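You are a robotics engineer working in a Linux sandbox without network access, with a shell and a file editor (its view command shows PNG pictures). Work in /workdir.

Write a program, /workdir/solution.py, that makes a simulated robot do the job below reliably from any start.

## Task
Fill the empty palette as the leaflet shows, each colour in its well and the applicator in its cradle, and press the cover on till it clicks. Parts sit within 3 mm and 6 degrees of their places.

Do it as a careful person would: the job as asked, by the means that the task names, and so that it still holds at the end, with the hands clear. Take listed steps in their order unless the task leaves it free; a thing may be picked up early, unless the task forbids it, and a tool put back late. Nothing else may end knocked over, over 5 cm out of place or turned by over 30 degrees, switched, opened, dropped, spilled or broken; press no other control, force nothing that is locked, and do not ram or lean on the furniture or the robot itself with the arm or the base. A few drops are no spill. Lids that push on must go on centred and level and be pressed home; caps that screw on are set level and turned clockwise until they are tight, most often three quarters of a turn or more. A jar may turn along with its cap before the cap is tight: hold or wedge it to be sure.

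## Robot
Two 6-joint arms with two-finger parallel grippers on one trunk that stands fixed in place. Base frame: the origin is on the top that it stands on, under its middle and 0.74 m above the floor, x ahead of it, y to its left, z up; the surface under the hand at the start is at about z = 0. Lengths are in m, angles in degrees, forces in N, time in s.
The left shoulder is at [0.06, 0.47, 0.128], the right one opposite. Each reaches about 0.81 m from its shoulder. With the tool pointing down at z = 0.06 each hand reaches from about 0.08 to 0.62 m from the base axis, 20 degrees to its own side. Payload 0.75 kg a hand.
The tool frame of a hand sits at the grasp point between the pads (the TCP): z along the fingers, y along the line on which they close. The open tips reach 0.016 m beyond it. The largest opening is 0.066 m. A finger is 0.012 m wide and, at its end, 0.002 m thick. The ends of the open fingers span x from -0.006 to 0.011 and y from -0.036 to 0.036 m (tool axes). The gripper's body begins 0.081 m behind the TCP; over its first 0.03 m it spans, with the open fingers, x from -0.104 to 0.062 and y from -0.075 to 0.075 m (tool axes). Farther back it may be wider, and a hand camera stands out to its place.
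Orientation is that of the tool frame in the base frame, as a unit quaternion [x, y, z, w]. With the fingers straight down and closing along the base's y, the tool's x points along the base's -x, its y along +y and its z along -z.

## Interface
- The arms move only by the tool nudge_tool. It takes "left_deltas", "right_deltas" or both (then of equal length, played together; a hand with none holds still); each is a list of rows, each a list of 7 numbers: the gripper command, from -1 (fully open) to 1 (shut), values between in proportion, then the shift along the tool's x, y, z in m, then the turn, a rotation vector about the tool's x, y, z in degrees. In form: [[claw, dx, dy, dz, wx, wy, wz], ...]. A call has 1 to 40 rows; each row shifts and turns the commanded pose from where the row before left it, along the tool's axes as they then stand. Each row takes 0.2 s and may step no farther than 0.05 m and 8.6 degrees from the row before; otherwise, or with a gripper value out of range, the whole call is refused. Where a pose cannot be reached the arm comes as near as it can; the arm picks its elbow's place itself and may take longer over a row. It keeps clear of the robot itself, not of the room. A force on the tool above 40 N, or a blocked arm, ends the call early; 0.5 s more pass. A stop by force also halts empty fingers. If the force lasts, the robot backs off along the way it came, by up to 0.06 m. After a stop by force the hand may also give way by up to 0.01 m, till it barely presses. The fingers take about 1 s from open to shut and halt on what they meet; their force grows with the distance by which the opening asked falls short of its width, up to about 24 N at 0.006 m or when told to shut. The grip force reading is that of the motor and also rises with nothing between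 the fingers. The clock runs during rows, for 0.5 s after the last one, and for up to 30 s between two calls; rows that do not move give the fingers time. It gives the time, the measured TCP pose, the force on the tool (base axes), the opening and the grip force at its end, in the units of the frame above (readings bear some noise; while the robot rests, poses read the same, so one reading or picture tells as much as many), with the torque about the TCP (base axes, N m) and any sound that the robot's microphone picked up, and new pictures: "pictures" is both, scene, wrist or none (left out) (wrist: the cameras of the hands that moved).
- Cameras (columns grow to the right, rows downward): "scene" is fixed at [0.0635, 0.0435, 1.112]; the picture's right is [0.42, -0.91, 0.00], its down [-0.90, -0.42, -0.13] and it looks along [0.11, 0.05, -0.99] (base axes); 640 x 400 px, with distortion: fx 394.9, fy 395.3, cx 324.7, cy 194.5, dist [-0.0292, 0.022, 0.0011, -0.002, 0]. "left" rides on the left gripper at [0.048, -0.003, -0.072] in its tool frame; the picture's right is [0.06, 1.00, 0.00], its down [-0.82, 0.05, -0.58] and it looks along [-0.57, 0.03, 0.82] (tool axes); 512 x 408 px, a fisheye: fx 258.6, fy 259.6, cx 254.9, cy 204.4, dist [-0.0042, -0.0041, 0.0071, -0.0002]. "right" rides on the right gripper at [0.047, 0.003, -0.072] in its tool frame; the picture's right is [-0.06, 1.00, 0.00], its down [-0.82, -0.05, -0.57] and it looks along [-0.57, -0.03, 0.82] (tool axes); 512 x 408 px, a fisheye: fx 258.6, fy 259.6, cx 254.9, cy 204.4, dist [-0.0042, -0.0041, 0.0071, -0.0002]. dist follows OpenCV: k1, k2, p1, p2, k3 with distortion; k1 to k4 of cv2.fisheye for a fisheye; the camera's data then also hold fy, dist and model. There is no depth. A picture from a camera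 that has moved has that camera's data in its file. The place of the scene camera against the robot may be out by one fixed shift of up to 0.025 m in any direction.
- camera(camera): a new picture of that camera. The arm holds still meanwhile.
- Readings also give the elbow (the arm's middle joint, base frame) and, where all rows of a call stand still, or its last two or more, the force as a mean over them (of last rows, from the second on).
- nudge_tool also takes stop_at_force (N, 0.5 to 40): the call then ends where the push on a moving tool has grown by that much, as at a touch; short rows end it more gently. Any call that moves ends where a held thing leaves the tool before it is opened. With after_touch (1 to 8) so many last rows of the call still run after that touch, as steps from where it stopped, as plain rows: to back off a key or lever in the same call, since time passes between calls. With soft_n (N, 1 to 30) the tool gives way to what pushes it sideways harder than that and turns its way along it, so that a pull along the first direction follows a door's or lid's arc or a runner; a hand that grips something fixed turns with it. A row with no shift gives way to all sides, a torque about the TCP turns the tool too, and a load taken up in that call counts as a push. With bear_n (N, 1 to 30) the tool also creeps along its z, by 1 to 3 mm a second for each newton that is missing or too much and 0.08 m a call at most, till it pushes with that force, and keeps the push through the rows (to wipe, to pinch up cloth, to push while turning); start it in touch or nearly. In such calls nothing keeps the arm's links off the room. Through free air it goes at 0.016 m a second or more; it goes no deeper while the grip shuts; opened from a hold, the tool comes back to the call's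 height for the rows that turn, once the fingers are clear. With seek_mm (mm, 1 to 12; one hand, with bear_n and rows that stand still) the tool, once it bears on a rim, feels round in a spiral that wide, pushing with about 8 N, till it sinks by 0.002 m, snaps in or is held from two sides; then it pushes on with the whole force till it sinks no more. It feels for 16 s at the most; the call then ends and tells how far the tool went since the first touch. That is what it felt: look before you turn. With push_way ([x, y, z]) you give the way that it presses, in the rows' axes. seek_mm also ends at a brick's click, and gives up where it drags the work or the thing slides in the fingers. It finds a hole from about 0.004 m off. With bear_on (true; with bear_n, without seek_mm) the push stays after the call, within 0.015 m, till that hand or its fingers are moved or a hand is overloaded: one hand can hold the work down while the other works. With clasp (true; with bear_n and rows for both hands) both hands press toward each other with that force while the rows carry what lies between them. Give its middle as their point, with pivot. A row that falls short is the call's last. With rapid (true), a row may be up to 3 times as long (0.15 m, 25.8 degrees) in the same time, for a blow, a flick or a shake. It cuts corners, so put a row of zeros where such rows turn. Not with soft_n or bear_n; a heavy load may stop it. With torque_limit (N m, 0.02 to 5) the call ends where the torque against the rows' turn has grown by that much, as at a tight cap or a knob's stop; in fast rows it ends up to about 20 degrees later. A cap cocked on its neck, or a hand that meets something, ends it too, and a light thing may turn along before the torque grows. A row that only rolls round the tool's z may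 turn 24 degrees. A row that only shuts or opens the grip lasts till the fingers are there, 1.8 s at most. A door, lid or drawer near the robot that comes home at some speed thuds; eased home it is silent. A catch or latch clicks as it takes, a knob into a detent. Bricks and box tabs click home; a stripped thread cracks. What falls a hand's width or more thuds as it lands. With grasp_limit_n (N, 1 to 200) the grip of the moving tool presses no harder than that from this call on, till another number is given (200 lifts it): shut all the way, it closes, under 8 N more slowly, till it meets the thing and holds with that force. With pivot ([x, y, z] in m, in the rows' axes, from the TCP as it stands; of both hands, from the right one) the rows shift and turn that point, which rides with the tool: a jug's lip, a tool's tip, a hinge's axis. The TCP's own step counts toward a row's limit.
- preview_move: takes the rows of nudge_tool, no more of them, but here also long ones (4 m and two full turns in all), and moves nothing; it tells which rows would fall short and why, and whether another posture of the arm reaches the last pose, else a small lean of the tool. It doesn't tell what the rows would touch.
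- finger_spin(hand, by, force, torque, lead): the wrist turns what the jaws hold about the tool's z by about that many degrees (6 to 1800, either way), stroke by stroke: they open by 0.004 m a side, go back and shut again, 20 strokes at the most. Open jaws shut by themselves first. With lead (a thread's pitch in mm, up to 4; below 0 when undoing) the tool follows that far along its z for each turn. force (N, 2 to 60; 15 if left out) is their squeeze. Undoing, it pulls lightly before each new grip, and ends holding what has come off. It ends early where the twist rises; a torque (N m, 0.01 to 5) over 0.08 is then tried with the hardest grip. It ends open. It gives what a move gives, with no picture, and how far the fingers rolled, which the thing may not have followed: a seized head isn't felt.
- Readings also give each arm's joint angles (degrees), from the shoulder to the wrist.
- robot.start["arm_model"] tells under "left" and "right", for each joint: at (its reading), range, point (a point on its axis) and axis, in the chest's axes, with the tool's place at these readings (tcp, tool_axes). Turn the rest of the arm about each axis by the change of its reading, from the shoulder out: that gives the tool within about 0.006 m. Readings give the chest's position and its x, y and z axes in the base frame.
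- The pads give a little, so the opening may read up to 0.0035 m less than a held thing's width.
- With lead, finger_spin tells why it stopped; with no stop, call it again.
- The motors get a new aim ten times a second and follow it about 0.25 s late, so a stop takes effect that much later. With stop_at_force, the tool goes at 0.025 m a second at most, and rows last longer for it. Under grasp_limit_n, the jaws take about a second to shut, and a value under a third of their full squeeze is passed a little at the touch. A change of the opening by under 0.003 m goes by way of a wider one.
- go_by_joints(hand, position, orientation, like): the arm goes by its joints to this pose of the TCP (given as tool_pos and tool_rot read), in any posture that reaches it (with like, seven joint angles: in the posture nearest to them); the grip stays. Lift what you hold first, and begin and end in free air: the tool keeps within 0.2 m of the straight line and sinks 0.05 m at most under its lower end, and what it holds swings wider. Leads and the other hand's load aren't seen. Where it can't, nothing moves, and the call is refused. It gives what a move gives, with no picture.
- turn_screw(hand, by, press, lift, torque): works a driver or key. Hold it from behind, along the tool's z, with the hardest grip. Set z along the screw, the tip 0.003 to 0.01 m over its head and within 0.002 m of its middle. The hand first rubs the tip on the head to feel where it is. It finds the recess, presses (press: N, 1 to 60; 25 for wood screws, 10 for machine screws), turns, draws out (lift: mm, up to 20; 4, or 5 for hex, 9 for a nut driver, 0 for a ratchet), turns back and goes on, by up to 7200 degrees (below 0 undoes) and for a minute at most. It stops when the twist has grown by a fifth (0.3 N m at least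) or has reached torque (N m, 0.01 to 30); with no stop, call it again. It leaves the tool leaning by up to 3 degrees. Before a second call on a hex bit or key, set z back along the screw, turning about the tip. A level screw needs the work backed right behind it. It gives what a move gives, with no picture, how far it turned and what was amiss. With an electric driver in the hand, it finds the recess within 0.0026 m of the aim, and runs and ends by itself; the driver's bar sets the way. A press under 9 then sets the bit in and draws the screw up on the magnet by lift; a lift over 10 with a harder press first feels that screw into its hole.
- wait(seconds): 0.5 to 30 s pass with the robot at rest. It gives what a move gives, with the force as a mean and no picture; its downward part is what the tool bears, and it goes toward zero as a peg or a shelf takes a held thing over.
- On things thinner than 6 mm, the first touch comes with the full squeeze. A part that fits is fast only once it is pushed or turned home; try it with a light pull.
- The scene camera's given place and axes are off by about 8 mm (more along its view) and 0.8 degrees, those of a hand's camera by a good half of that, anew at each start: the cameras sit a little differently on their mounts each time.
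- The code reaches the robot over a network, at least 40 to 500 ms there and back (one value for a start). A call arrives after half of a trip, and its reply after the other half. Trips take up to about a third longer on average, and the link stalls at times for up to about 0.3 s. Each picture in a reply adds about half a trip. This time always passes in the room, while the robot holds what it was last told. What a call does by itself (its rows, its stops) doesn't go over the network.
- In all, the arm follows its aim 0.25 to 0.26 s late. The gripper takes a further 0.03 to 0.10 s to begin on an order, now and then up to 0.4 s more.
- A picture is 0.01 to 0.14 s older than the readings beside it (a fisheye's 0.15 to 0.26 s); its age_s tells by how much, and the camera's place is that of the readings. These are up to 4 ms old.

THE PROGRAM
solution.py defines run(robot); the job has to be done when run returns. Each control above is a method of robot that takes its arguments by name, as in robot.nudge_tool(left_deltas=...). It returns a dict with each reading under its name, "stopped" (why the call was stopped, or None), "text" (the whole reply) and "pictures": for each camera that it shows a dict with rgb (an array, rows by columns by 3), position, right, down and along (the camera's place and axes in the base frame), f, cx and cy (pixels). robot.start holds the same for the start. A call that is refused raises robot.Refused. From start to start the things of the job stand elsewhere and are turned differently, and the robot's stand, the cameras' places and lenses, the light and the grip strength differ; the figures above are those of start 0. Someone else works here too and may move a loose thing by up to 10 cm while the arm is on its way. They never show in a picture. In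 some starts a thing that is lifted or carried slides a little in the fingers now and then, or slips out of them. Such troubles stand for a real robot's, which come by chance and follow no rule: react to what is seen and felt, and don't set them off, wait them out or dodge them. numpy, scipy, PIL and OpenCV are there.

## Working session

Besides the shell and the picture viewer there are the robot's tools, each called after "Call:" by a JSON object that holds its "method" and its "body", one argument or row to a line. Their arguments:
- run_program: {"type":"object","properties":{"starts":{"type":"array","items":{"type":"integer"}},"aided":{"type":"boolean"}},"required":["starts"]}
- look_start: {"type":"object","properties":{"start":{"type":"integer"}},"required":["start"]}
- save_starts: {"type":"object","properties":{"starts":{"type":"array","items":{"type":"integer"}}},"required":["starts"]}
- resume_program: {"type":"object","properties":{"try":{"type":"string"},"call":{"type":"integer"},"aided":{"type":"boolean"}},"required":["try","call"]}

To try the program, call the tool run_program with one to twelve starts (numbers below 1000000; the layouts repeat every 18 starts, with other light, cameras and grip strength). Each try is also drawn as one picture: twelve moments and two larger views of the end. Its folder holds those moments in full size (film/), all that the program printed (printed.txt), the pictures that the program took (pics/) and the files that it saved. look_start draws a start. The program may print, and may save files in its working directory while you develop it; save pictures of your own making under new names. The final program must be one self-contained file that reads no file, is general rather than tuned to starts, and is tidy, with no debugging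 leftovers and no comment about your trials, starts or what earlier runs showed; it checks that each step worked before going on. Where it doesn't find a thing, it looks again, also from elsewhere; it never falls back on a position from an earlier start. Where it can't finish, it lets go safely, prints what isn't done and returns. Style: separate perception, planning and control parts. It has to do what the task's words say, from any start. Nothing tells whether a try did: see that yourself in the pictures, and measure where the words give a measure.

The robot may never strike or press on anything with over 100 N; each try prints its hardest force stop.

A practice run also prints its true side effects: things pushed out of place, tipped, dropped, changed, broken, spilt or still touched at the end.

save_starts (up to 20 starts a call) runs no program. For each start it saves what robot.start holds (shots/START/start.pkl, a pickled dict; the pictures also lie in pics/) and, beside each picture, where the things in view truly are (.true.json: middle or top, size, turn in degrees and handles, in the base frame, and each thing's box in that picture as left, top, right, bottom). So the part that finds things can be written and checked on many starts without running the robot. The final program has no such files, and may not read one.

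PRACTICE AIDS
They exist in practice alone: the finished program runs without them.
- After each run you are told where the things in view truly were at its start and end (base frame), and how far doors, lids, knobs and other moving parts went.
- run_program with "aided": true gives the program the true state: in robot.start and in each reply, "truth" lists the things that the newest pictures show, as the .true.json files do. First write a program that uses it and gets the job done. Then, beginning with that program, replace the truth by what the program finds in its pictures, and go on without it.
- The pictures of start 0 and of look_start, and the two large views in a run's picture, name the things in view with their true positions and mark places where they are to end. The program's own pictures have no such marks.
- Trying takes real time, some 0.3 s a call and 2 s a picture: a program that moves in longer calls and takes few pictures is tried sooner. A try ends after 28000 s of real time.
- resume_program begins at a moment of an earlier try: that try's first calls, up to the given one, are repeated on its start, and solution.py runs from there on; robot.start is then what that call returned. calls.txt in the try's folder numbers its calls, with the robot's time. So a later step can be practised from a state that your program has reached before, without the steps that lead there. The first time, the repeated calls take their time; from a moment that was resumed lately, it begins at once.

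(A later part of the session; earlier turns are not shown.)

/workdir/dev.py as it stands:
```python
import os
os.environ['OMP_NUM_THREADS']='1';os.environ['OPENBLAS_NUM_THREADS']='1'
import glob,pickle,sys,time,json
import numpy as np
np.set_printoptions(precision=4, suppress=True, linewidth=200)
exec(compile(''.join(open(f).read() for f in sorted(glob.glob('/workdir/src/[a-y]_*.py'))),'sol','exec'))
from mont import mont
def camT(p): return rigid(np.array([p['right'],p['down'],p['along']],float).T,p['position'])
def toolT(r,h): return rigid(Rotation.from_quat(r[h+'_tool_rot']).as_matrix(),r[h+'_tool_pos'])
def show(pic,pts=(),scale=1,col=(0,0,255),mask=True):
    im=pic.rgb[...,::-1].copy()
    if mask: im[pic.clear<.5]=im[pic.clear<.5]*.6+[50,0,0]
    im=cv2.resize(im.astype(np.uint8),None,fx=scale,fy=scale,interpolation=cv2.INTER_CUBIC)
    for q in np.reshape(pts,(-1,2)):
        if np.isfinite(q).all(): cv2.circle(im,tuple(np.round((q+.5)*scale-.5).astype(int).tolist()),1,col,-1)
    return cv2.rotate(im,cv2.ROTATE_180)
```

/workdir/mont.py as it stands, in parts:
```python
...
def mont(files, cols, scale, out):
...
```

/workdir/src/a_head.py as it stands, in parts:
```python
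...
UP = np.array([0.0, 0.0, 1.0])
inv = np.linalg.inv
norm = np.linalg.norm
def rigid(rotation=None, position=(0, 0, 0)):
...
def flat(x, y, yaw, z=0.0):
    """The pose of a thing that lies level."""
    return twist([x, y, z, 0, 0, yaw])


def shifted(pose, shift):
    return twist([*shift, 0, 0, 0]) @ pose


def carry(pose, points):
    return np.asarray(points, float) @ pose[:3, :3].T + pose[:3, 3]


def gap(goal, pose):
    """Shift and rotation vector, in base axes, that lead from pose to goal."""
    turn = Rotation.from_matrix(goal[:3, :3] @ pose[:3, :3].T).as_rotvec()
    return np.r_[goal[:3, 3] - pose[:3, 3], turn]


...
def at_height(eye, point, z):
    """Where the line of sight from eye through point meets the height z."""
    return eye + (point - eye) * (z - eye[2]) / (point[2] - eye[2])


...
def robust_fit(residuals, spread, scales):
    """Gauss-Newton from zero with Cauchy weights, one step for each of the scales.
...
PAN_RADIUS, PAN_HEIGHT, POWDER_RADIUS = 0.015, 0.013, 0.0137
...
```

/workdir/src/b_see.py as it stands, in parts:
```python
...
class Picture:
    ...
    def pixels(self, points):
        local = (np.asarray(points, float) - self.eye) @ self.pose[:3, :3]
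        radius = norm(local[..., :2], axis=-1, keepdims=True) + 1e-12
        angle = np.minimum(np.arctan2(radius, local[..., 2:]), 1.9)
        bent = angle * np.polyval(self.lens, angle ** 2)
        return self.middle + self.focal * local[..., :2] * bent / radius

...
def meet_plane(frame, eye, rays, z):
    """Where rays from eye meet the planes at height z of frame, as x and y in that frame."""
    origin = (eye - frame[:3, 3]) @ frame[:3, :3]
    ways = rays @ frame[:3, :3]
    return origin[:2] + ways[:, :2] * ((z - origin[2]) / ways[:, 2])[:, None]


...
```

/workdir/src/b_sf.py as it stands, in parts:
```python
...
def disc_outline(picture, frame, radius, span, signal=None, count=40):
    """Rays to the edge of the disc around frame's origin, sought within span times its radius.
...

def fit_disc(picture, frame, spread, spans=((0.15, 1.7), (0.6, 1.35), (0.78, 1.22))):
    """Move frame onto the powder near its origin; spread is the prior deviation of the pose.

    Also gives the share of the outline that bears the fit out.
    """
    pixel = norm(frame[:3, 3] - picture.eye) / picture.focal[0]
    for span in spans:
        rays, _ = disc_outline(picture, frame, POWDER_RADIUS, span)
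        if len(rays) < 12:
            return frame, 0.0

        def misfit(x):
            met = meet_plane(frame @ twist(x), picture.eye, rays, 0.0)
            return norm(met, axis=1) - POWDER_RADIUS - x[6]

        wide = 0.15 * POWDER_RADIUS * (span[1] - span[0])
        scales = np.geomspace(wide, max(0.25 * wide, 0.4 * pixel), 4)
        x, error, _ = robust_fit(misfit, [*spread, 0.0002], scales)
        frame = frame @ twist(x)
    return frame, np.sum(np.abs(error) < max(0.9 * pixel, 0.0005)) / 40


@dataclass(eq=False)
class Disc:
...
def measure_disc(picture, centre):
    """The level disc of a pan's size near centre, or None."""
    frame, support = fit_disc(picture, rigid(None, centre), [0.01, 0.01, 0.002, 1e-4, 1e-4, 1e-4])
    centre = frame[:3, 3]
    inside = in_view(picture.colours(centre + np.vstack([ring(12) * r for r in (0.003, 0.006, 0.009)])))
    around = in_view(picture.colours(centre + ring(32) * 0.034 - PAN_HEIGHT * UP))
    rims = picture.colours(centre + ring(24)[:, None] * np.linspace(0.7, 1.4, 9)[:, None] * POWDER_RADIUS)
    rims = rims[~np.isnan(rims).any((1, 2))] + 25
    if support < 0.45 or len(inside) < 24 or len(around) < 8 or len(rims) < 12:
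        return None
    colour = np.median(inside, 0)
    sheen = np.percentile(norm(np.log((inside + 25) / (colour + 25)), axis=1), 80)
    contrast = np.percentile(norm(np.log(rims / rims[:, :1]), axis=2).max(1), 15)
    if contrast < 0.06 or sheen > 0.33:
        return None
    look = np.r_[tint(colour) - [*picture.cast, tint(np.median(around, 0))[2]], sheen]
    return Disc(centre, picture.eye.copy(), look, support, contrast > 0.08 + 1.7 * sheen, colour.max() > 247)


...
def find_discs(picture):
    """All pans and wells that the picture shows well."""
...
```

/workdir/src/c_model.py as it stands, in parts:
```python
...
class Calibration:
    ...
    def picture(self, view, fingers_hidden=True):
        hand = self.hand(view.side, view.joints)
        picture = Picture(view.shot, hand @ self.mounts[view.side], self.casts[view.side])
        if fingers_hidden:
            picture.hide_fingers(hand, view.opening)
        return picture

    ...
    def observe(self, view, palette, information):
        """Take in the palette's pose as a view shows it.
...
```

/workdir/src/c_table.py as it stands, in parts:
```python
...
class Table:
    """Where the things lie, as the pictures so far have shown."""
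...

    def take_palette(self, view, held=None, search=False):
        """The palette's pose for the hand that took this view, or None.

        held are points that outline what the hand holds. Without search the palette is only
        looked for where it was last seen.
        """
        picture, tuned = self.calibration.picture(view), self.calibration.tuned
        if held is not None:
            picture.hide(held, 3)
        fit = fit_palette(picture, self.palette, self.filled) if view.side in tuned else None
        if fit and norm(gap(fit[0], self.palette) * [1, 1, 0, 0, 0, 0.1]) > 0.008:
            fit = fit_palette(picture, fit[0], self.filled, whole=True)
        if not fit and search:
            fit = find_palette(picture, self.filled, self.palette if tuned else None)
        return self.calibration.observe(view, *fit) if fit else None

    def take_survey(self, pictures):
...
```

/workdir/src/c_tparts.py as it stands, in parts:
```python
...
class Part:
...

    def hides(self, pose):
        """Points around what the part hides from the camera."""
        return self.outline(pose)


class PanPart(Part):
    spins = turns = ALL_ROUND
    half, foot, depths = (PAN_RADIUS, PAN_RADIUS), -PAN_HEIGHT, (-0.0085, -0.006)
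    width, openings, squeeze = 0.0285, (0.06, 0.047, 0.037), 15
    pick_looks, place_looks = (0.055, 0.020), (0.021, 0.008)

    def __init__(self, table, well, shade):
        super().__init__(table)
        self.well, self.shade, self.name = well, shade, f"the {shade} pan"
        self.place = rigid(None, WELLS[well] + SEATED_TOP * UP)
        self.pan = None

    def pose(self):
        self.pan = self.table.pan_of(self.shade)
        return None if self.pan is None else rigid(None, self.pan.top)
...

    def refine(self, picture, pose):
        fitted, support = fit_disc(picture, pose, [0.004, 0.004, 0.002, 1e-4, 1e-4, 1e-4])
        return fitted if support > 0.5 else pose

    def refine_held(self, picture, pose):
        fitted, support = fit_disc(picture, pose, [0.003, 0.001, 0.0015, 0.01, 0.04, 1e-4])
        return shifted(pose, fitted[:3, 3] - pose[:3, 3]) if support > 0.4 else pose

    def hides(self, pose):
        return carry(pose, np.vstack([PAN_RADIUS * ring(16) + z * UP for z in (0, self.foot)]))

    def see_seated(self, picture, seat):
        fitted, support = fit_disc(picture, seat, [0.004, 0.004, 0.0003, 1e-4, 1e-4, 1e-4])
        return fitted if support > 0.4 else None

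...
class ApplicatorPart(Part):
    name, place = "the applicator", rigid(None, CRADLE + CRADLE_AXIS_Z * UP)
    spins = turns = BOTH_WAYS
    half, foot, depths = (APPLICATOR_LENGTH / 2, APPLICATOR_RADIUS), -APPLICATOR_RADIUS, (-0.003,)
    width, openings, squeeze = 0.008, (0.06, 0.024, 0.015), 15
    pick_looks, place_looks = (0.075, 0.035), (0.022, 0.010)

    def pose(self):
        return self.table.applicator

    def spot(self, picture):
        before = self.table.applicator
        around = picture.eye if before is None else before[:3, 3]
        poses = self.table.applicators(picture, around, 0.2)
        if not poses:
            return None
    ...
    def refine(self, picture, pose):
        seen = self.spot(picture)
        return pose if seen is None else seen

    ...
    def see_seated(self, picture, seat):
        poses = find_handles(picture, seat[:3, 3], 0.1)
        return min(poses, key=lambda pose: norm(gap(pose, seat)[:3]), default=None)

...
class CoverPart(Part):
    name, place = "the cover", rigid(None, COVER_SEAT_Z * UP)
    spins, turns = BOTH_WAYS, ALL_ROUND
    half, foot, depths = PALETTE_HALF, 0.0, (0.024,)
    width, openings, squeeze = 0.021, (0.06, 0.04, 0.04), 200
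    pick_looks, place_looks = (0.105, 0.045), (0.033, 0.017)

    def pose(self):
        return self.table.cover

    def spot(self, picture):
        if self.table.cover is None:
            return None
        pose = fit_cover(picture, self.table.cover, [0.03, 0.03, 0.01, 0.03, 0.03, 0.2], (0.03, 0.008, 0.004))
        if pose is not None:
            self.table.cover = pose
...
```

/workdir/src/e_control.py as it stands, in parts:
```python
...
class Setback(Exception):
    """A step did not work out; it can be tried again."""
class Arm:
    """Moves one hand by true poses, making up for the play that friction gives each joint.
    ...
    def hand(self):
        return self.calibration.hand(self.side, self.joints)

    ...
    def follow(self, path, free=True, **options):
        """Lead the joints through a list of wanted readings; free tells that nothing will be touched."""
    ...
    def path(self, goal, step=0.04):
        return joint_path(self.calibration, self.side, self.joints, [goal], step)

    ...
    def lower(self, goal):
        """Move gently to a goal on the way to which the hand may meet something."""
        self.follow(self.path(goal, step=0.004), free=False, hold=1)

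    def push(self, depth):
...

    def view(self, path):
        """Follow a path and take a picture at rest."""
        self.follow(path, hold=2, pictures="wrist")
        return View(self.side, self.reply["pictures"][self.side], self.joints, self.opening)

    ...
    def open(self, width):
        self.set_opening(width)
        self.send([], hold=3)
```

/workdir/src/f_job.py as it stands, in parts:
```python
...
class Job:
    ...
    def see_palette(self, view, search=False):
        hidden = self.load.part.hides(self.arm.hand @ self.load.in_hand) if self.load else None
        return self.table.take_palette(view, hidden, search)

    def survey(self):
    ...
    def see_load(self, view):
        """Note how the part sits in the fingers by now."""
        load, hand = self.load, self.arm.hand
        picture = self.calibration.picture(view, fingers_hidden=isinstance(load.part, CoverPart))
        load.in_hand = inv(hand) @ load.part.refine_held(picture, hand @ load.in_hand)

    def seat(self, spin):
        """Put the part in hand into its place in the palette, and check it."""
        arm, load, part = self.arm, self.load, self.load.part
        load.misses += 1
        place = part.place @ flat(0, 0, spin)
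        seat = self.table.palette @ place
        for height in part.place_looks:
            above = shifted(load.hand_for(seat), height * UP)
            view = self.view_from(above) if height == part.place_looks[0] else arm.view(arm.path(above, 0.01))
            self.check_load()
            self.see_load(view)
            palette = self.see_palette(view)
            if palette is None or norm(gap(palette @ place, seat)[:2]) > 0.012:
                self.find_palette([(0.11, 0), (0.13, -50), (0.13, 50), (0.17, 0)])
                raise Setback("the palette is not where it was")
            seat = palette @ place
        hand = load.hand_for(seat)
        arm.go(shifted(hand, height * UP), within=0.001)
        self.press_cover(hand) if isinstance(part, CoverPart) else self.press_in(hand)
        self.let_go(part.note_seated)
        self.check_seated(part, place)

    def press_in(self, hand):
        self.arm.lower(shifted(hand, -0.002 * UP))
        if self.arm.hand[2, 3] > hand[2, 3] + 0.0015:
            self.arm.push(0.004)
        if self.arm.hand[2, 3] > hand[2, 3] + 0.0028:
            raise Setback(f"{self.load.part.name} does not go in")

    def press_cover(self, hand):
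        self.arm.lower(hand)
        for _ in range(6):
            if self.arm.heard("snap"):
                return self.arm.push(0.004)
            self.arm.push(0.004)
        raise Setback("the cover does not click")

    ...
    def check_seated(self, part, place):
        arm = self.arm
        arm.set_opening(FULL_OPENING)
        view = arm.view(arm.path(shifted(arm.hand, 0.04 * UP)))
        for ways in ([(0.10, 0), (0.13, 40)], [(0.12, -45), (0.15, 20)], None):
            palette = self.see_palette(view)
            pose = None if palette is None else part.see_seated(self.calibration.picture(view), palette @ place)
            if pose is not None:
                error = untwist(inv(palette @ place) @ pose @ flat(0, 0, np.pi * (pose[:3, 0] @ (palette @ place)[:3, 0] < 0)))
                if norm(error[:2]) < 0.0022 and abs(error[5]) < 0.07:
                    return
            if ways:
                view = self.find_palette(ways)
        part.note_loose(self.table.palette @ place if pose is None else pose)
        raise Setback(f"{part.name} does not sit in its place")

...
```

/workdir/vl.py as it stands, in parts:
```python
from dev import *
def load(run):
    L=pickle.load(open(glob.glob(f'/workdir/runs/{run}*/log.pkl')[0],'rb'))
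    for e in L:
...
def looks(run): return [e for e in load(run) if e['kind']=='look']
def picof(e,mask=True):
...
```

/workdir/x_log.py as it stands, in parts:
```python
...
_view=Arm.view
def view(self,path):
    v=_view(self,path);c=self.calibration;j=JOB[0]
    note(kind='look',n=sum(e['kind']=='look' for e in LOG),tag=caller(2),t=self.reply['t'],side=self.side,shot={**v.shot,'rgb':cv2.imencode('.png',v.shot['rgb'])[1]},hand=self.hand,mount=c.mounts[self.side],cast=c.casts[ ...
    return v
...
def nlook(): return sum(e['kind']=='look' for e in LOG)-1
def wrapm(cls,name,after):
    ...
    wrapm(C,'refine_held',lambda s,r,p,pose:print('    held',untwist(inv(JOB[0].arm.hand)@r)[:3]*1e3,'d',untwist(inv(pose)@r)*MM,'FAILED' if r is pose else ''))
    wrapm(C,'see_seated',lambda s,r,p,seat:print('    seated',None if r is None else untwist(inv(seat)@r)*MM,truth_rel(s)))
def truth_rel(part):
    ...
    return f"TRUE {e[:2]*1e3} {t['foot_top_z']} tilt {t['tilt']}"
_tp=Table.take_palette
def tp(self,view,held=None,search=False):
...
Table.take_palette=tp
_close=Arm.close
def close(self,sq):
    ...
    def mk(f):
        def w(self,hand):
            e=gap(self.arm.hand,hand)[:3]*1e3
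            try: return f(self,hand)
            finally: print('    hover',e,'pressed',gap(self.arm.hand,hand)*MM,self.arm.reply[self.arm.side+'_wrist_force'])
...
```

View /workdir/v/a.png

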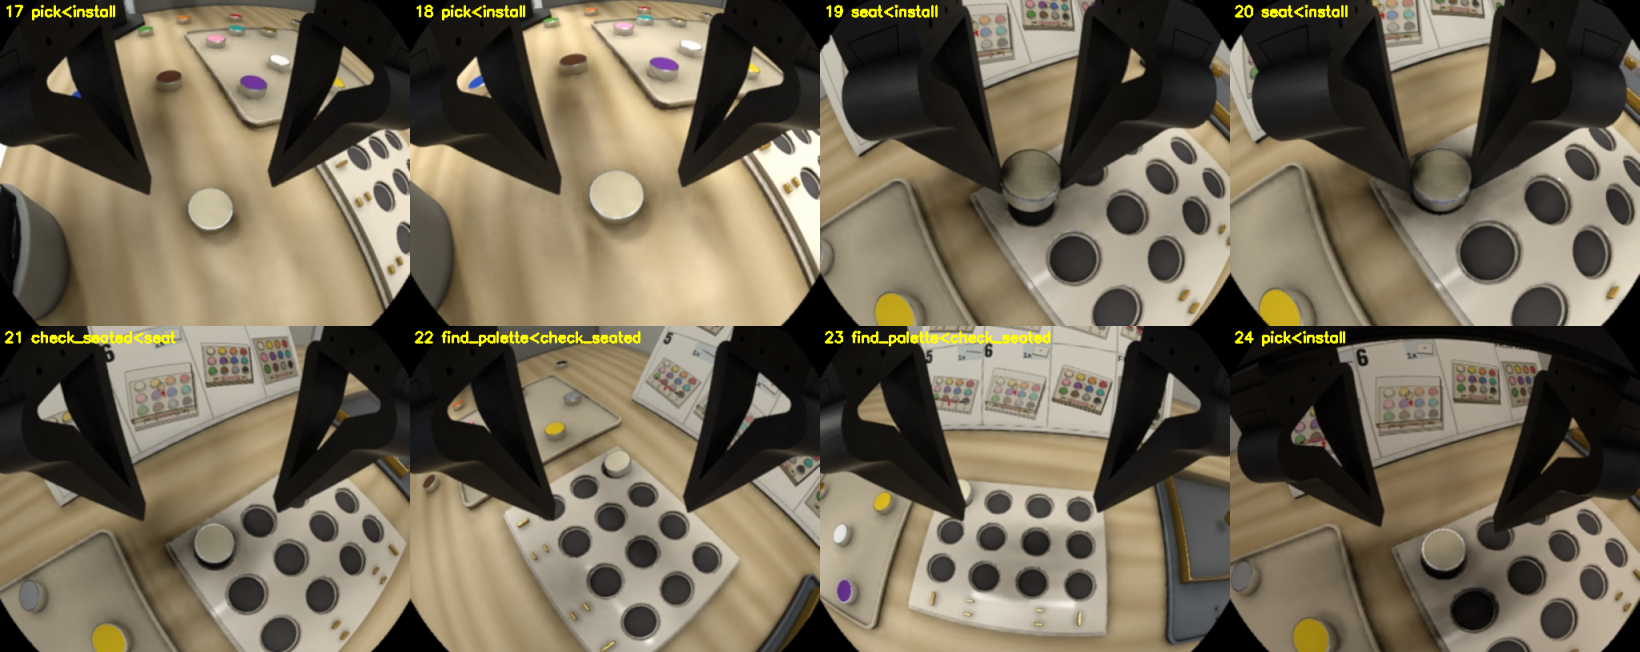

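```bash
cd /workdir && cat > j1.py <<'E'
from vl import *
L=looks('012');ims=[]
for i in (17,18,19,20,26,27,33,35):
    e=L[i];p=picof(e,False)
    if e['in_hand'] is not None: f=e['hand']@e['in_hand']
    else:
        d=min(find_discs(picof(e)),key=lambda d:norm(d.centre[:2]-e['hand'][:2,3]));f=rigid(None,at_height(d.eye,d.centre,.013))
    g,s=fit_disc(p,f,[.003,.003,.0015,1e-4,1e-4,1e-4]);rays,_=disc_outline(p,g,POWDER_RADIUS,(.78,1.22))
    px=p.pixels(p.eye+rays);c=p.pixels(g[:3,3]).astype(int)
    im=cv2.resize(p.rgb[c[1]-62:c[1]+62,c[0]-62:c[0]+62,::-1].astype(np.uint8),None,fx=3.2,fy=3.2,interpolation=cv2.INTER_CUBIC)
    for q in px: cv2.circle(im,tuple(((q-c+62.5)*3.2).astype(int).tolist()),1,(0,0,255),-1)
    im=cv2.rotate(im,cv2.ROTATE_180);cv2.putText(im,str(i),(5,20),0,.6,(0,255,255),2);ims.append(im);print(i,s,gap(g,f)[:3]*1e3)
mont(ims,4,1,'v/a.png')
E
python j1.py
```

```text
17 0.9 [-0.8323 -1.9206  5.2869]
18 1.0 [-0.7375 -2.0743  4.3895]
19 0.675 [ 1.7496 -0.8873 -4.0189]
20 0.75 [-1.1156  0.6257  1.6565]
26 0.675 [-1.9556  5.1893  5.4863]
27 0.475 [-1.175   2.2503  3.5765]
33 0.925 [-0.4776  1.5871  3.3415]
35 0.825 [ 0.8754 -1.7023 -1.2725]
```

View /workdir/v/a.png

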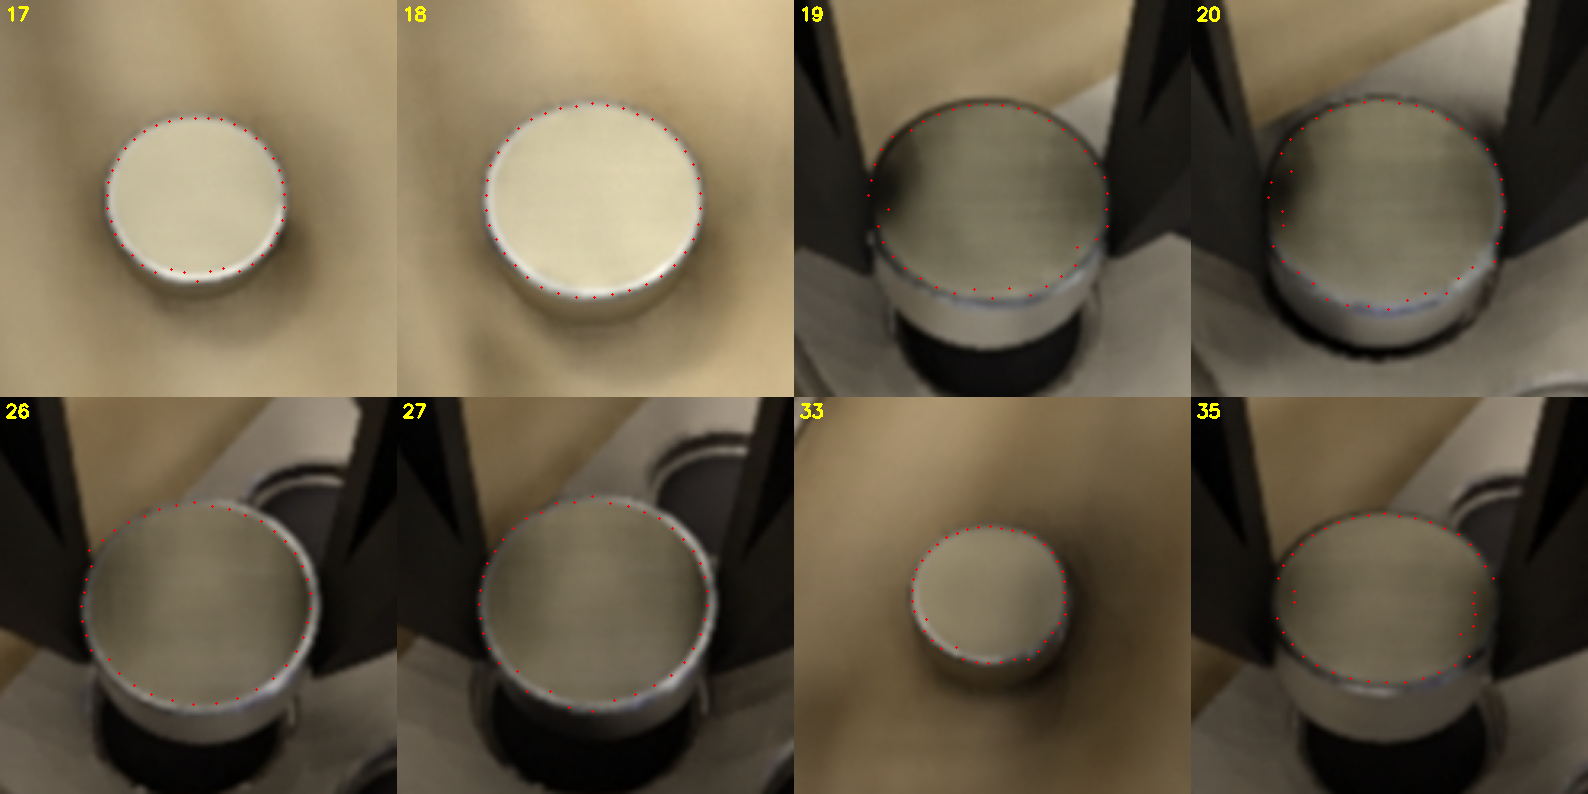

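```bash
cd /workdir && python - <<'E'
def sub(f,a,b,n=1):
    s=open(f).read();assert a in s,(f,a);open(f,'w').write(s.replace(a,b,n))
f='src/b_sf.py'
s=open(f).read();i=s.index('def fit_disc(');j=s.index('@dataclass(eq=False)')
s=s[:i]+'''def fit_disc(picture, frame, reach=0.004, swell=0.0008):
    """Slide frame in its own plane onto the top of the pan that is about reach from its origin.

    On pale shades the outline may be that of the metal rim, so the radius is uncertain by swell.
    Also gives the share of the outline that bears the fit out.
    """
    pixel = norm(frame[:3, 3] - picture.eye) / picture.focal[0]
    for span in ((0.15, 1.7), (0.6, 1.35), (0.78, 1.22)):
        rays, _ = disc_outline(picture, frame, POWDER_RADIUS, span)
        if len(rays) < 12:
            return frame, 0.0
        met = meet_plane(frame, picture.eye, rays, 0.0)
        wide = 0.15 * POWDER_RADIUS * (span[1] - span[0])
        x, error, _ = robust_fit(lambda x: norm(met - x[:2], axis=1) - POWDER_RADIUS - x[2],
                                 [reach, reach, swell], np.geomspace(wide, max(0.25 * wide, 0.4 * pixel), 4))
        frame = frame @ flat(*x[:2], 0)
    return frame, np.sum(np.abs(error) < max(0.9 * pixel, 0.0006)) / 40


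'''+s[j:]
s=s.replace("fit_disc(picture, rigid(None, centre), [0.01, 0.01, 0.002, 1e-4, 1e-4, 1e-4])","fit_disc(picture, rigid(None, centre), reach=0.01, swell=0.00025)")
open(f,'w').write(s)
f='src/c_tparts.py'
s=open(f).read();i=s.index('    def refine(self, picture, pose):');j=s.index('    def hides(self, pose):\n        return carry(pose, np.vstack')
s=s[:i]+'''    def refine(self, picture, pose):
        fitted = self.see_seated(picture, pose)
        return pose if fitted is None else fitted

    refine_held = refine

'''+s[j:]
s=s.replace("fit_disc(picture, seat, [0.004, 0.004, 0.0003, 1e-4, 1e-4, 1e-4])","fit_disc(picture, seat)")
open(f,'w').write(s)

f='src/c_table.py'
sub(f,'''    def take_palette(self, view, held=None, search=False):
        """The palette's pose for the hand that took this view, or None.
''','''    def see_palette(self, view, held=None, search=False):
        """The palette's pose in this view and the information in it, or None.
''')
sub(f,"        return self.calibration.observe(view, *fit) if fit else None\n","        return fit\n")
f='src/e_control.py'
sub(f,'''        """Move gently to a goal on the way to which the hand may meet something."""
        self.follow(self.path(goal, step=0.004), free=False, hold=1)
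''','''        """Move gently towards a goal, perhaps into contact, and take a picture there."""
        return self.view(self.path(goal, step=0.004), free=False)
''')
sub(f,'''    def view(self, path):''','''    def view(self, path, free=True):''')
sub(f,'''self.follow(path, hold=2, pictures="wrist")''','''self.follow(path, free, hold=2, pictures="wrist")''')
f='src/f_job.py'
sub(f,'''        hidden = self.load.part.hides(self.arm.hand @ self.load.in_hand) if self.load else None
        return self.table.take_palette(view, hidden, search)
''','''        """The palette's pose for the hand that took this view, or None; tunes the arm on it."""
        fit = self.table.see_palette(view, self.hidden_by_load(), search)
        return self.calibration.observe(view, *fit) if fit else None

    def hidden_by_load(self):
        return self.load.part.hides(self.arm.hand @ self.load.in_hand) if self.load else None
''')
sub(f,'''self.press_cover(hand) if isinstance(part, CoverPart) else self.press_in(hand)''','''self.press_cover(hand) if isinstance(part, CoverPart) else self.press_in(hand, place)''')
s=open(f).read();i=s.index('    def press_in(');j=s.index('    def press_cover(')
s=s[:i]+'''    def press_in(self, hand, place):
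        """Lower the part into its place and see that it went in.

        The camera gives only the line on which the part lies; the touch gives its height.
        """
        arm, load = self.arm, self.load
        view = arm.lower(shifted(hand, -0.003 * UP))
        self.see_load(view)
        fit = self.table.see_palette(view, self.hidden_by_load())
        if not fit:
            raise Setback("the palette is not where it was")
        seat, pose, eye = fit[0] @ place, arm.hand @ load.in_hand, self.calibration.picture(view).eye
        miss = norm(at_height(eye, pose[:3, 3], seat[2, 3]) - seat[:3, 3])
        if miss > 0.0015 or pose[2, 3] > seat[2, 3] + 0.005:
            pose[:3, 3] = at_height(eye, pose[:3, 3], seat[2, 3] + load.part.perch)
            load.in_hand = inv(arm.hand) @ pose
            raise Setback(f"{load.part.name} does not go in")

'''+s[j:]
s=s.replace("if norm(error[:2]) < 0.0022 and","if norm(error[:2]) < part.tolerance and")
open(f,'w').write(s)
f='src/c_tparts.py'
sub(f,"    pick_looks, place_looks = (0.055, 0.020), (0.021, 0.008)\n","    pick_looks, place_looks = (0.055, 0.020), (0.021, 0.008)\n    perch, tolerance = 0.003, 0.0014\n")
sub(f,"    pick_looks, place_looks = (0.075, 0.035), (0.022, 0.010)\n","    pick_looks, place_looks = (0.075, 0.035), (0.022, 0.010)\n    perch, tolerance = 0.0, 0.002\n")
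sub(f,"    pick_looks, place_looks = (0.105, 0.045), (0.033, 0.017)\n","    pick_looks, place_looks = (0.105, 0.045), (0.033, 0.017)\n    tolerance = 0.003\n")

f='x_log.py'
sub(f,"def view(self,path):\n    v=_view(self,path)","def view(self,path,free=True):\n    v=_view(self,path,free)")
s=open(f).read();i=s.index('_tp=Table.take_palette');j=s.index('_close=Arm.close')
s=s[:i]+'''_tp=Job.see_palette
def tp(self,view,search=False):
    b=self.table.palette;r=_tp(self,view,search)
    if r is None:
        if not search: print(f'    #{nlook()} no palette')
    elif self.table.leaflet is not None:
        if norm(gap(r,b)[:3])>.0015: print('    pal',gap(r,b)*MM,'post',gap(self.table.palette,b)[[0,1,5]]*[1e3,1e3,57])
        if self.load and tname(self.load.part) in TRUE:
            t,p=TRUE[tname(self.load.part)],TRUE['empty palette'];c=np.array([*t['centre'][:2],t['foot_top_z'][0]-self.load.part.foot])
            print('       true in hand',carry(inv(self.arm.hand)@r@inv(flat(*p['centre'][:2],np.radians(p['yaw']))),c)*1e3,'tilt',t['tilt'])
    return r
Job.see_palette=tp
def tname(part): return {'the applicator':'double-ended applicator','the cover':'clear palette cover'}.get(part.name) or part.shade+' eyeshadow pan'
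_sp=Table.see_palette
def sp(self,view,held=None,search=False):
    r=_sp(self,view,held,search);j=JOB[0]
    if r and sys._getframe(1).f_code.co_name=='press_in':
        seat=r[0]@j.load.part.place;pose=j.arm.hand@j.load.in_hand;eye=self.calibration.picture(view).eye
        print('    contact miss',j.arm.hand[:3,:3].T@(at_height(eye,pose[:3,3],seat[2,3])-seat[:3,3])*1e3,f'dz {(pose-seat)[2,3]*1e3:.1f}',truth_rel(j.load.part))
    return r
Table.see_palette=sp
'''+s[j:]
s=s.replace("def w(self,hand):","def w(self,hand,*a):").replace("f(self,hand)","f(self,hand,*a)")
s=s.replace("wrapm(C,'see_seated',lambda s,r,p,seat:print(","wrapm(C,'see_seated',lambda s,r,p,seat:sys._getframe(2).f_code.co_name!='refine' and print(")
open(f,'w').write(s)
E
python build.py x_log.py && python -c "import solution"
```

```text
(no output)
```

Call:
{"method": "run_program", "body": {
  "starts": [1],
  "aided": true
}}

```text
start 1: the program ran to its end; ended at 794 s after 432 calls; force stops 0; side effects: none; picture: runs/013_start1/film.png
truly, at the start (base frame, m): empty palette middle [0.345, -0.068, 0.009], turned -90.0 degrees; cream eyeshadow pan middle [0.162, 0.004, 0.007], turned -140.0 degrees; yellow eyeshadow pan middle [0.376, 0.108, 0.011], turned 46.0 degrees; orange eyeshadow pan middle [0.241, 0.399, 0.007], turned -114.0 degrees; red eyeshadow pan middle [0.355, 0.386, 0.007], turned -5.0 degrees; pink eyeshadow pan middle [0.256, 0.248, 0.011], turned -180.0 degrees; purple eyeshadow pan middle [0.251, 0.119, 0.011], turned 145.0 degrees; blue eyeshadow pan middle [0.058, 0.177, 0.007], turned 65.0 degrees; teal eyeshadow pan middle [0.312, 0.291, 0.011], turned 176.0 degrees; green eyeshadow pan middle [0.157, 0.361, 0.007], turned -143.0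 degrees; brown eyeshadow pan middle [0.167, 0.163, 0.007], turned 180.0 degrees; grey eyeshadow pan middle [0.441, 0.173, 0.011], turned 47.0 degrees; black eyeshadow pan middle [0.516, 0.365, 0.007], turned 52.0 degrees; double-ended applicator middle [0.111, -0.231, 0.005], turned 61.0 degrees; clear palette cover middle [0.385, -0.369, 0.024], turned -94.0 degrees; palette cover tray middle [0.357, -0.368, 0.005], turned -94.0 degrees
truly, at the end (base frame, m): empty palette middle [0.347, -0.069, 0.009], turned -90.0 degrees; cream eyeshadow pan middle [0.4, 0.0, 0.014], turned 117.0 degrees; yellow eyeshadow pan middle [0.4, -0.046, 0.014], turned 42.0 degrees; orange eyeshadow pan middle [0.4, -0.092, 0.014], turned 6.0 degrees; red eyeshadow pan middle [0.4, -0.138, 0.014], turned -94.0 degrees; pink eyeshadow pan middle [0.359, 0.0, 0.014], turned 164.0 degrees; purple eyeshadow pan middle [0.358, -0.045, 0.014], turned 128.0 degrees; blue eyeshadow pan middle [0.358, -0.092, 0.014], turned 49.0 degrees; teal eyeshadow pan middle [0.359, -0.138, 0.014], turned 145.0 degrees; green eyeshadow pan middle [0.316, 0.001, 0.014], turned 170.0 degrees; brown eyeshadow pan middle [0.204, -0.045, 0.007], turned -174.0 degrees; grey eyeshadow pan middle [0.441, 0.173, 0.011], turned 47.0 degrees; black eyeshadow pan middle [0.516, 0.365, 0.007], turned 52.0 degrees; double-ended applicator middle [0.111, -0.231, 0.005], turned 61.0 degrees; clear palette cover middle [0.385, -0.369, 0.024], turned -94.0 degrees; palette cover tray middle [0.357, -0.368, 0.005], turned -94.0 degrees
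[ 0.   0.2  0.   0.  -0.  -0. ] 
       true in hand [-2.5  0.2  9.3] tilt 5
    held [-1.7  0.4  6.4] d [ 0. -0. -0.  0. -0.  0.] 
       true in hand [-3.   0.6  9.7] tilt 6
    held [-1.7  0.4  6.4] d [ 0.  0.  0. -0. -0. -0.] FAILED
    contact miss [-3.1  0.7  0.6] dz 3.2 TRUE [2.  0.7] [0.006, 0.025] tilt 9
    hover [-0.8 -1.2  7.6] pressed [ 0.2 -0.5  2.8 -0.6 -0.2  0.4] [-2.6, 2.7, 8.8]
Setback: the brown pan does not go in
    held [-1.3 -0.7  6.5] d [-1.2  0.2 -0.  -0.  -0.  -0. ] 
[744s #159] the brown pan at [200.2 -41.8  13. ] left t10 d-8.5 turn285 spin90 c2.9 
    refine [-0.1  0.4  0.   0.   0.   0. ] 
    grasp err [-0.8 -0.7 -0. ] opening 0.0283
    held [-0.8  0.2  7.4] d [ 0.1  0.3  0.  -0.  -0.   0. ] 
       true in hand [-2.1  0.6  9.3] tilt 0
    held [-0.7  0.   7.4] d [-0.1  0.1  0.   0.   0.  -0. ] 
       true in hand [-2.   0.4  9. ] tilt 0
    held [-1.   0.1  7.5] d [ 0.1 -0.2 -0.   0.   0.   0. ] 
    contact miss [-1.6  0.1  0.3] dz 1.7 TRUE [1.  0.7] [0.008, 0.021] tilt 0
    hover [-0.5  0.4  7.5] pressed [-0.1  0.1  1.7 -0.  -0.1 -0.1] [-1.6, 3.1, 10.9]
Setback: the brown pan does not go in
[766s #164] the brown pan at [312.1 -43.   57.5] left t10 d-8.5 turn285 spin75 c3.7 held
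    held [ 0.1 -0.1  6. ] d [-0.3  0.3  0.   0.  -0.  -0. ] 
       true in hand [-0.5  1.6  8.4] tilt 0
    held [-0.1 -0.1  6. ] d [ 0.1 -0.2  0.   0.  -0.  -0. ] 
       true in hand [-0.5  0.5  7.9] tilt 1
    held [ 0.9 -0.6  5.8] d [-0.7  0.9  0.  -0.  -0.   0. ] 
    contact miss [-1.5 -0.5  0.3] dz 3.2 TRUE [1.  0.7] [0.006, 0.025] tilt 9
    hover [ 0.2 -0.3  7.7] pressed [-0.3  0.1  3.  -0.1 -0.  -0.2] [-2.2, 4.7, 8.6]
Setback: the brown pan does not go in
[773s #167] the brown pan at [310.5 -44.6  59.7] left t10 d-8.5 turn285 spin75 c3.5 held
    held [ 0.6 -0.6  6.1] d [-0.1 -0.1  0.   0.   0.   0. ] 
       true in hand [-0.3  1.1 10. ] tilt 9
    held [ 0.6 -0.5  6.1] d [ 0.2  0.   0.  -0.   0.   0. ] 
       true in hand [-0.2  0.8 10.4] tilt 9
    held [ 0.8 -0.8  6.1] d [-0.3  0.  -0.  -0.   0.   0. ] 
    contact miss [-2.6 -0.8  0.5] dz 3.2 TRUE [2.  0.7] [0.006, 0.026] tilt 11
    hover [ 0.5 -0.6  8.1] pressed [-0.4 -0.6  3.9 -0.6  0.1  0.2] [-0.4, 0.1, 11.4]
Setback: the brown pan does not go in
Giving up (the brown pan does not go in). Not done: the brown pan, the grey pan, the black pan, the applicator, the cover.
    held [ 0.4 -0.9  6.4] d [-0.1 -0.3  0.   0.  -0.   0. ] 
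END t 794.2 cpu 35.536070951 looks 172 sends 432
```

```bash
cd /workdir && cut -c1-130 runs/013_start1/printed.txt | grep -v "^    held" | head -170
```

```text
survey 55.9 pal [342.1 -68.2 -90. ] pans 14 [] trays 2 [True, True, True]
[71s #16] the cream pan at [158.4   3.5  13. ] right t0 d-8.5 turn75 spin345 c1.7 
    refine [-0.7 -0.5  0.   0.   0.   0. ] 
    grasp err [ 0.  -0.7 -0.4] opening 0.0284
       true in hand [-3.4  0.3  4.6] tilt 1
       true in hand [-3.9 -0.   3.6] tilt 0
    contact miss [-3.2 -1.4 -0. ] dz 4.2 TRUE [1.  0.7] [0.011, 0.025] tilt 1
    hover [-0.9 -1.9  4.7] pressed [-0.4 -1.2  4.1  0.5 -0.5 -0.4] [1.1, 3.4, 10.4]
Setback: the cream pan does not go in
[97s #21] the cream pan at [394.5  -1.3  59.7] right t0 d-8.5 turn75 spin345 c1.7 held
       true in hand [-3.5  0.4  5. ] tilt 1
       true in hand [-3.2 -0.3  3.9] tilt 0
    contact miss [-3.8  0.5 -0. ] dz 2.9 TRUE [0.  2.7] [0.011, 0.024] tilt 1
    hover [ 1.9  0.2 10.9] pressed [ 1.8 -0.4  2.5  0.3 -0.3 -0.5] [-1.2, -3.8, 7.2]
Setback: the cream pan does not go in
[108s #24] the cream pan at [394.9   1.7  61.5] right t0 d-8.5 turn75 spin345 c1.7 held
       true in hand [-3.  -0.7  3.5] tilt 0
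       true in hand [-3.5 -0.   4.4] tilt 0
    contact miss [-2.7 -0.9 -0. ] dz 3.0 TRUE [0.  0.7] [0.011, 0.024] tilt 1
    hover [ 0.1 -0.4  3.2] pressed [ 0.4 -0.   2.6  0.2 -0.4  0.3] [3.5, 4.5, 3.4]
Setback: the cream pan does not go in
[132s #29] the cream pan at [199.5  -0.7  13. ] right t0 d-8.5 turn75 spin345 c1.7 
    refine [-0.7 -0.5  0.   0.   0.   0. ] 
    grasp err [-1.1  0.5 -0.3] opening 0.0284
       true in hand [-2.4  0.6  7.3] tilt 1
       true in hand [-2.   0.4  7.6] tilt 0
    contact miss [-1.   0.3  0. ] dz 1.8 TRUE [0.  1.7] [0.006, 0.025] tilt 8
    hover [ 1.2 -1.1  8.9] pressed [ 0.4  0.4  1.2  0.  -0.   0. ] [0.8, 0.2, 10.7]
    seated [ 0.  0. -0. -0.  0.  0.] TRUE [0.  1.7] [0.007, 0.02] tilt 0
[161s #35] the yellow pan at [372.1 107.6  17. ] left t20 d-8.5 turn315 spin45 c3.0 
    refine [0.7 0.5 0.  0.  0.  0. ] 
    grasp err [-0.6  0.3 -0.7] opening 0.0284
       true in hand [-1.6  0.8  7.4] tilt 1
       true in hand [-0.9  1.1  8. ] tilt 1
    contact miss [-2.2  0.3  0.8] dz 0.3 TRUE [-1.   1.7] [0.01, 0.023] tilt 0
    hover [-0.5  2.2  5.6] pressed [ 1.1 -1.2  0.1 -0.4 -0.4  0.3] [-0.3, -0.1, 6.1]
Setback: the yellow pan does not go in
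[187s #40] the yellow pan at [395.4 -43.4  55.2] left t20 d-8.5 turn315 spin45 c2.0 held
       true in hand [-0.8  1.4  8.4] tilt 0
       true in hand [-1.6  1.2  7.3] tilt 1
    contact miss [-3.1  0.7  1.2] dz 2.9 TRUE [-0.   1.7] [0.009, 0.023] tilt 1
    hover [0.2 0.  7.8] pressed [ 1.2  0.2  3.1 -0.3 -0.2  0.3] [-0.9, 2.1, 11.4]
Setback: the yellow pan does not go in
[195s #43] the yellow pan at [396.3 -45.2  56.7] left t20 d-8.5 turn315 spin45 c2.0 held
       true in hand [-1.1  0.8  7.7] tilt 1
       true in hand [-1.2  1.6  8. ] tilt 1
    contact miss [-3.1  0.8  1.2] dz 2.9 TRUE [-0.   1.7] [0.01, 0.023] tilt 0
    hover [0.4 0.4 7.2] pressed [ 0.7  0.1  2.7 -0.4 -0.3  0.2] [1.2, 0.7, 10.2]
Setback: the yellow pan does not go in
[213s #48] the yellow pan at [201. -41.  13.] right t0 d-8.5 turn75 spin105 c1.4 
    refine [0.1 0.7 0.  0.  0.  0. ] 
    grasp err [1.2 0.2 0.3] opening 0.0284
       true in hand [ 0.7 -0.8 10.5] tilt 1
       true in hand [ 0.6 -0.8 10.1] tilt 0
    contact miss [0.  0.1 0. ] dz 1.3 TRUE [-0.   0.7] [0.007, 0.02] tilt 0
    hover [ 0.4 -0.3  7.4] pressed [-0.2 -1.1  1.5 -0.1 -0.1 -0.1] [2.9, 3.5, 8.3]
    seated [ 0.1  0.1  0.  -0.   0.   0. ] TRUE [-0.   0.7] [0.007, 0.02] tilt 0
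[246s #54] the orange pan at [237.3 396.7  13. ] left t-20 d-8.5 turn345 spin210 c7.0 
    refine [-0.2  0.3  0.   0.   0.   0. ] 
    grasp err [-0.5 -0.2  0.5] opening 0.0281
       true in hand [ 2.9 -1.4 13.4] tilt 1
       true in hand [ 2.  -1.6 14. ] tilt 5
    contact miss [0.  0.1 0. ] dz 2.2 TRUE [-0.   0.7] [0.007, 0.02] tilt 0
    hover [0.4 0.2 9. ] pressed [ 0.6  0.1  2.3 -0.5 -0.1  0.2] [2.7, -2.1, 7.4]
    seated [-0.3  0.3  0.  -0.   0.   0. ] TRUE [1.  0.7] [0.007, 0.02] tilt 0
[282s #60] the red pan at [356.4 385.9  13. ] left t0 d-8.5 turn345 spin300 c1.0 spot[180.  40.] 
    refine [0.2 0.2 0.  0.  0.  0. ] 
    grasp err [-1.   1.  -0.5] opening 0.0287
[311s #64] the red pan at [181.4  40.2  13. ] right t0 d-8.5 turn75 spin60 c1.0 
    refine [0.1 0.  0.  0.  0.  0. ] 
    grasp err [-0.3 -0.3 -1.1] opening 0.0283
       true in hand [-1.6 -0.6  7.6] tilt 1
       true in hand [-1.1 -1.1  6.6] tilt 0
    contact miss [-0.5 -0.1 -0. ] dz 1.8 TRUE [1.  0.7] [0.008, 0.021] tilt 0
    hover [1.2 1.7 9.8] pressed [-0.6 -0.4  1.7  0.2  0.2 -0.3] [-2.5, -1.3, 9.6]
    seated [-0.1 -0.2  0.  -0.  -0.   0. ] TRUE [0.  0.7] [0.007, 0.02] tilt 0
[343s #70] the pink pan at [252.2 245.9  17. ] left t0 d-8.5 turn330 spin75 c1.4 
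    refine [1.3 0.6 0.  0.  0.  0. ] 
    grasp err [0.6 0.5 1.2] opening 0.0285
       true in hand [-1.   0.5  8.9] tilt 1
       true in hand [-1.7  0.3  8.3] tilt 0
    contact miss [-2.2  0.1  0. ] dz 5.1 TRUE [1.  2.7] [0.006, 0.026] tilt 10
    hover [-0.3 -0.1  7.6] pressed [ 0.5  0.2  4.6 -0.  -0.2  0.4] [-0.4, 1.7, 13.1]
Setback: the pink pan does not go in
[369s #75] the pink pan at [353.3  -0.7  55.6] left t0 d-8.5 turn330 spin75 c0.2 held
       true in hand [-0.9  1.  12. ] tilt 10
       true in hand [-1.7  0.5 11.3] tilt 10
    contact miss [-1.2 -0.   0. ] dz 2.3 TRUE [1.  1.7] [0.006, 0.025] tilt 8
    hover [ 0.4 -0.1  7.3] pressed [-0.6  0.3  2.3 -0.1  0.2  0. ] [-0.6, -0.1, 9.3]
    seated [ 0.5 -0.3  0.   0.  -0.   0. ] TRUE [1.  0.7] [0.006, 0.025] tilt 8
[382s #79] the purple pan at [247.1 118.3  17. ] left t10 d-8.5 turn330 spin75 c1.6 
    refine [-0.   1.2  0.   0.   0.   0. ] 
    grasp err [-0.6 -0.2 -0.3] opening 0.0283
       true in hand [-2.3  0.1  8.2] tilt 2
       true in hand [-2.7  0.3  8.3] tilt 1
    contact miss [-1.4  0.   0.3] dz 1.3 TRUE [1.  0.7] [0.008, 0.022] tilt 1
    hover [ 0.3 -0.5  7.5] pressed [ 0.7 -0.2  1.5 -0.2 -0.4  0.1] [0.6, -1.4, 8.0]
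    seated [ 0.3  0.6  0.  -0.  -0.  -0. ] TRUE [-0.   0.7] [0.007, 0.02] tilt 0
[407s #85] the blue pan at [ 54.3 174.6  13. ] left t20 d-8.5 turn270 spin120 c1.8 
    refine [0.9 0.2 0.  0.  0.  0. ] 
    grasp err [-0.7  0.3  0.3] opening 0.0282
       true in hand [-3.2 -0.1 11.1] tilt 2
       true in hand [-3.1 -0.  10.8] tilt 2
    contact miss [-1.5  0.1  0.5] dz 2.2 TRUE [-0.   0.7] [0.008, 0.021] tilt 1
    hover [-0.4  0.8  5.6] pressed [-0.2  0.6  2.2 -0.2  0.1  0.1] [0.6, -1.4, 1.1]
Setback: the blue pan does not go in
[437s #90] the blue pan at [352.  -86.8  56.4] left t20 d-8.5 turn270 spin120 c1.8 held
       true in hand [-2.5  1.  10.7] tilt 2
       true in hand [-2.5  0.5 10.3] tilt 2
    contact miss [-5.   0.5  1.8] dz 4.9 TRUE [2.  1.7] [0.006, 0.026] tilt 9
    hover [-0.4  2.1  5.8] pressed [ 0.7  0.   4.5  0.1 -0.2 -0.3] [-2.3, 3.4, 7.6]
Setback: the blue pan does not go in
[447s #93] the blue pan at [355.7 -92.2  53. ] left t20 d-8.5 turn270 spin120 c1.8 held
       true in hand [-2.3  1.4 13.4] tilt 10
       true in hand [-2.4  1.1 13.1] tilt 10
    contact miss [-3.7  0.   1.4] dz 1.9 TRUE [2.  1.7] [0.006, 0.025] tilt 9
    hover [-0.4  0.9  4.5] pressed [ 1.3 -1.2  2.2 -0.4 -0.3 -0.2] [-0.1, 0.0, 7.3]
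Setback: the blue pan does not go in
[469s #98] the blue pan at [201.3 -41.1  13. ] right t0 d-8.5 turn75 spin60 c1.1 
    refine [ 0.3 -0.3  0.   0.   0.   0. ] 
    grasp err [-0.7 -3.2 -1.1] opening 0.0282
       true in hand [ 3.6 -0.8  8.5] tilt 0
       true in hand [ 2.9 -0.7  8.9] tilt 0
    contact miss [ 0.2 -0.2 -0. ] dz 0.1 TRUE [1.  0.7] [0.007, 0.02] tilt 0
    hover [0.3 0.1 7.5] pressed [ 0.2 -0.6  0.2  0.2 -0.1 -0.2] [-0.9, 0.1, 6.4]
    seated [ 0.3 -0.4  0.   0.   0.  -0. ] TRUE [1.  0.7] [0.007, 0.02] tilt 0
[500s #104] the teal pan at [309.6 290.   17. ] left t0 d-8.5 turn285 spin0 c2.5 spot[180.  40.] 
    refine [ 0.4 -0.7  0.   0.   0.   0. ] 
    grasp err [-0.7  1.  -0.1] opening 0.0287
[527s #108] the teal pan at [181.   40.1  13. ] right t0 d-8.5 turn75 spin60 c1.1 
    refine [-0.7 -0.4  0.   0.   0.   0. ] 
    grasp err [-0.1  0.3  1. ] opening 0.0289
       true in hand [-2.7 -1.3  3.2] tilt 0
       true in hand [-2.4 -0.9  3.4] tilt 0
    contact miss [-4.  -0.2  0. ] dz 5.2 TRUE [0.  1.7] [0.012, 0.025] tilt 0
    hover [-0.8 -0.2  7.6] pressed [-0.2  0.4  5.   0.2 -0.   0.2] [-3.7, -2.7, 14.5]
Setback: the teal pan does not go in
[552s #113] the teal pan at [ 356.9 -133.8   61.3] right t0 d-8.5 turn75 spin60 c0.0 held
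       true in hand [-1.6 -1.3  3.2] tilt 0
       true in hand [-1.8 -1.4  2.8] tilt 0
    contact miss [-3.7 -0.7  0. ] dz 2.9 TRUE [1.  1.7] [0.012, 0.025] tilt 0
    hover [-0.3 -1.   6.6] pressed [ 1.9  0.9  2.9  0.2 -0.3  0.1] [-1.0, -2.5, 11.7]
Setback: the teal pan does not go in
[562s #116] the teal pan at [ 355.4 -134.6   59.1] right t0 d-8.5 turn75 spin60 c0.0 held
       true in hand [-1.9 -1.2  3.4] tilt 0
       true in hand [-1.9 -1.3  2.7] tilt 0
    contact miss [-2.8 -0.8  0. ] dz 3.3 TRUE [2.  0.7] [0.012, 0.025] tilt 0
    hover [ 0.8 -0.1  7.6] pressed [ 0.7 -0.2  2.4 -0.  -0.1 -0.1] [-1.7, -2.7, 8.3]
Setback: the teal pan does not go in
[579s #121] the teal pan at [199.9 -39.5  13. ] right t0 d-8.5 turn75 spin60 c0.1 
    refine [ 0.3 -0.1  0.   0.   0.   0. ] 
    grasp err [-0.7  0.8 -0.4] opening 0.0284
       true in hand [-0.7 -1.2 10.2] tilt 1
       true in hand [-1.  -1.1  9.6] tilt 0
    contact miss [-0.7 -0.2  0. ] dz 0.1 TRUE [0.  1.7] [0.007, 0.02] tilt 0
    hover [-0.9 -0.8  8.1] pressed [0.6 0.6 0.7 0.2 0.  0.1] [-3.5, -1.7, 9.5]
    seated [ 0.4  0.5  0.   0.  -0.   0. ] TRUE [0.  0.7] [0.007, 0.02] tilt 0
[606s #127] the green pan at [155.1 359.5  13. ] left t-10 d-8.5 turn315 spin45 c4.4 
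    refine [0.1 0.5 0.  0.  0.  0. ] 
    grasp err [-1.1  0.4 -0.5] opening 0.0286
       true in hand [2.2 0.2 6. ] tilt 1
       true in hand [ 2.  -0.1  6.2] tilt 1
    contact miss [-0.2  0.3 -0. ] dz 1.2 TRUE [-0.   0.7] [0.01, 0.023] tilt 0
    hover [0.5 0.2 8.2] pressed [ 0.2 -0.2  1.5 -0.1 -0.1 -0. ] [0.9, -2.1, 8.1]
    seated [-0.4 -0.1  0.  -0.   0.   0. ] TRUE [-0.   0.7] [0.007, 0.02] tilt 0
[634s #133] the brown pan at [164.5 164.5  13. ] left t10 d-8.5 turn285 spin90 c2.9 
    refine [ 0.2 -0.2  0.   0.   0.   0. ] 
    grasp err [-1.   0.1  0. ] opening 0.0285
       true in hand [-0.8 -0.   8.4] tilt 1
       true in hand [-1.3  0.1  8.1] tilt 1
```

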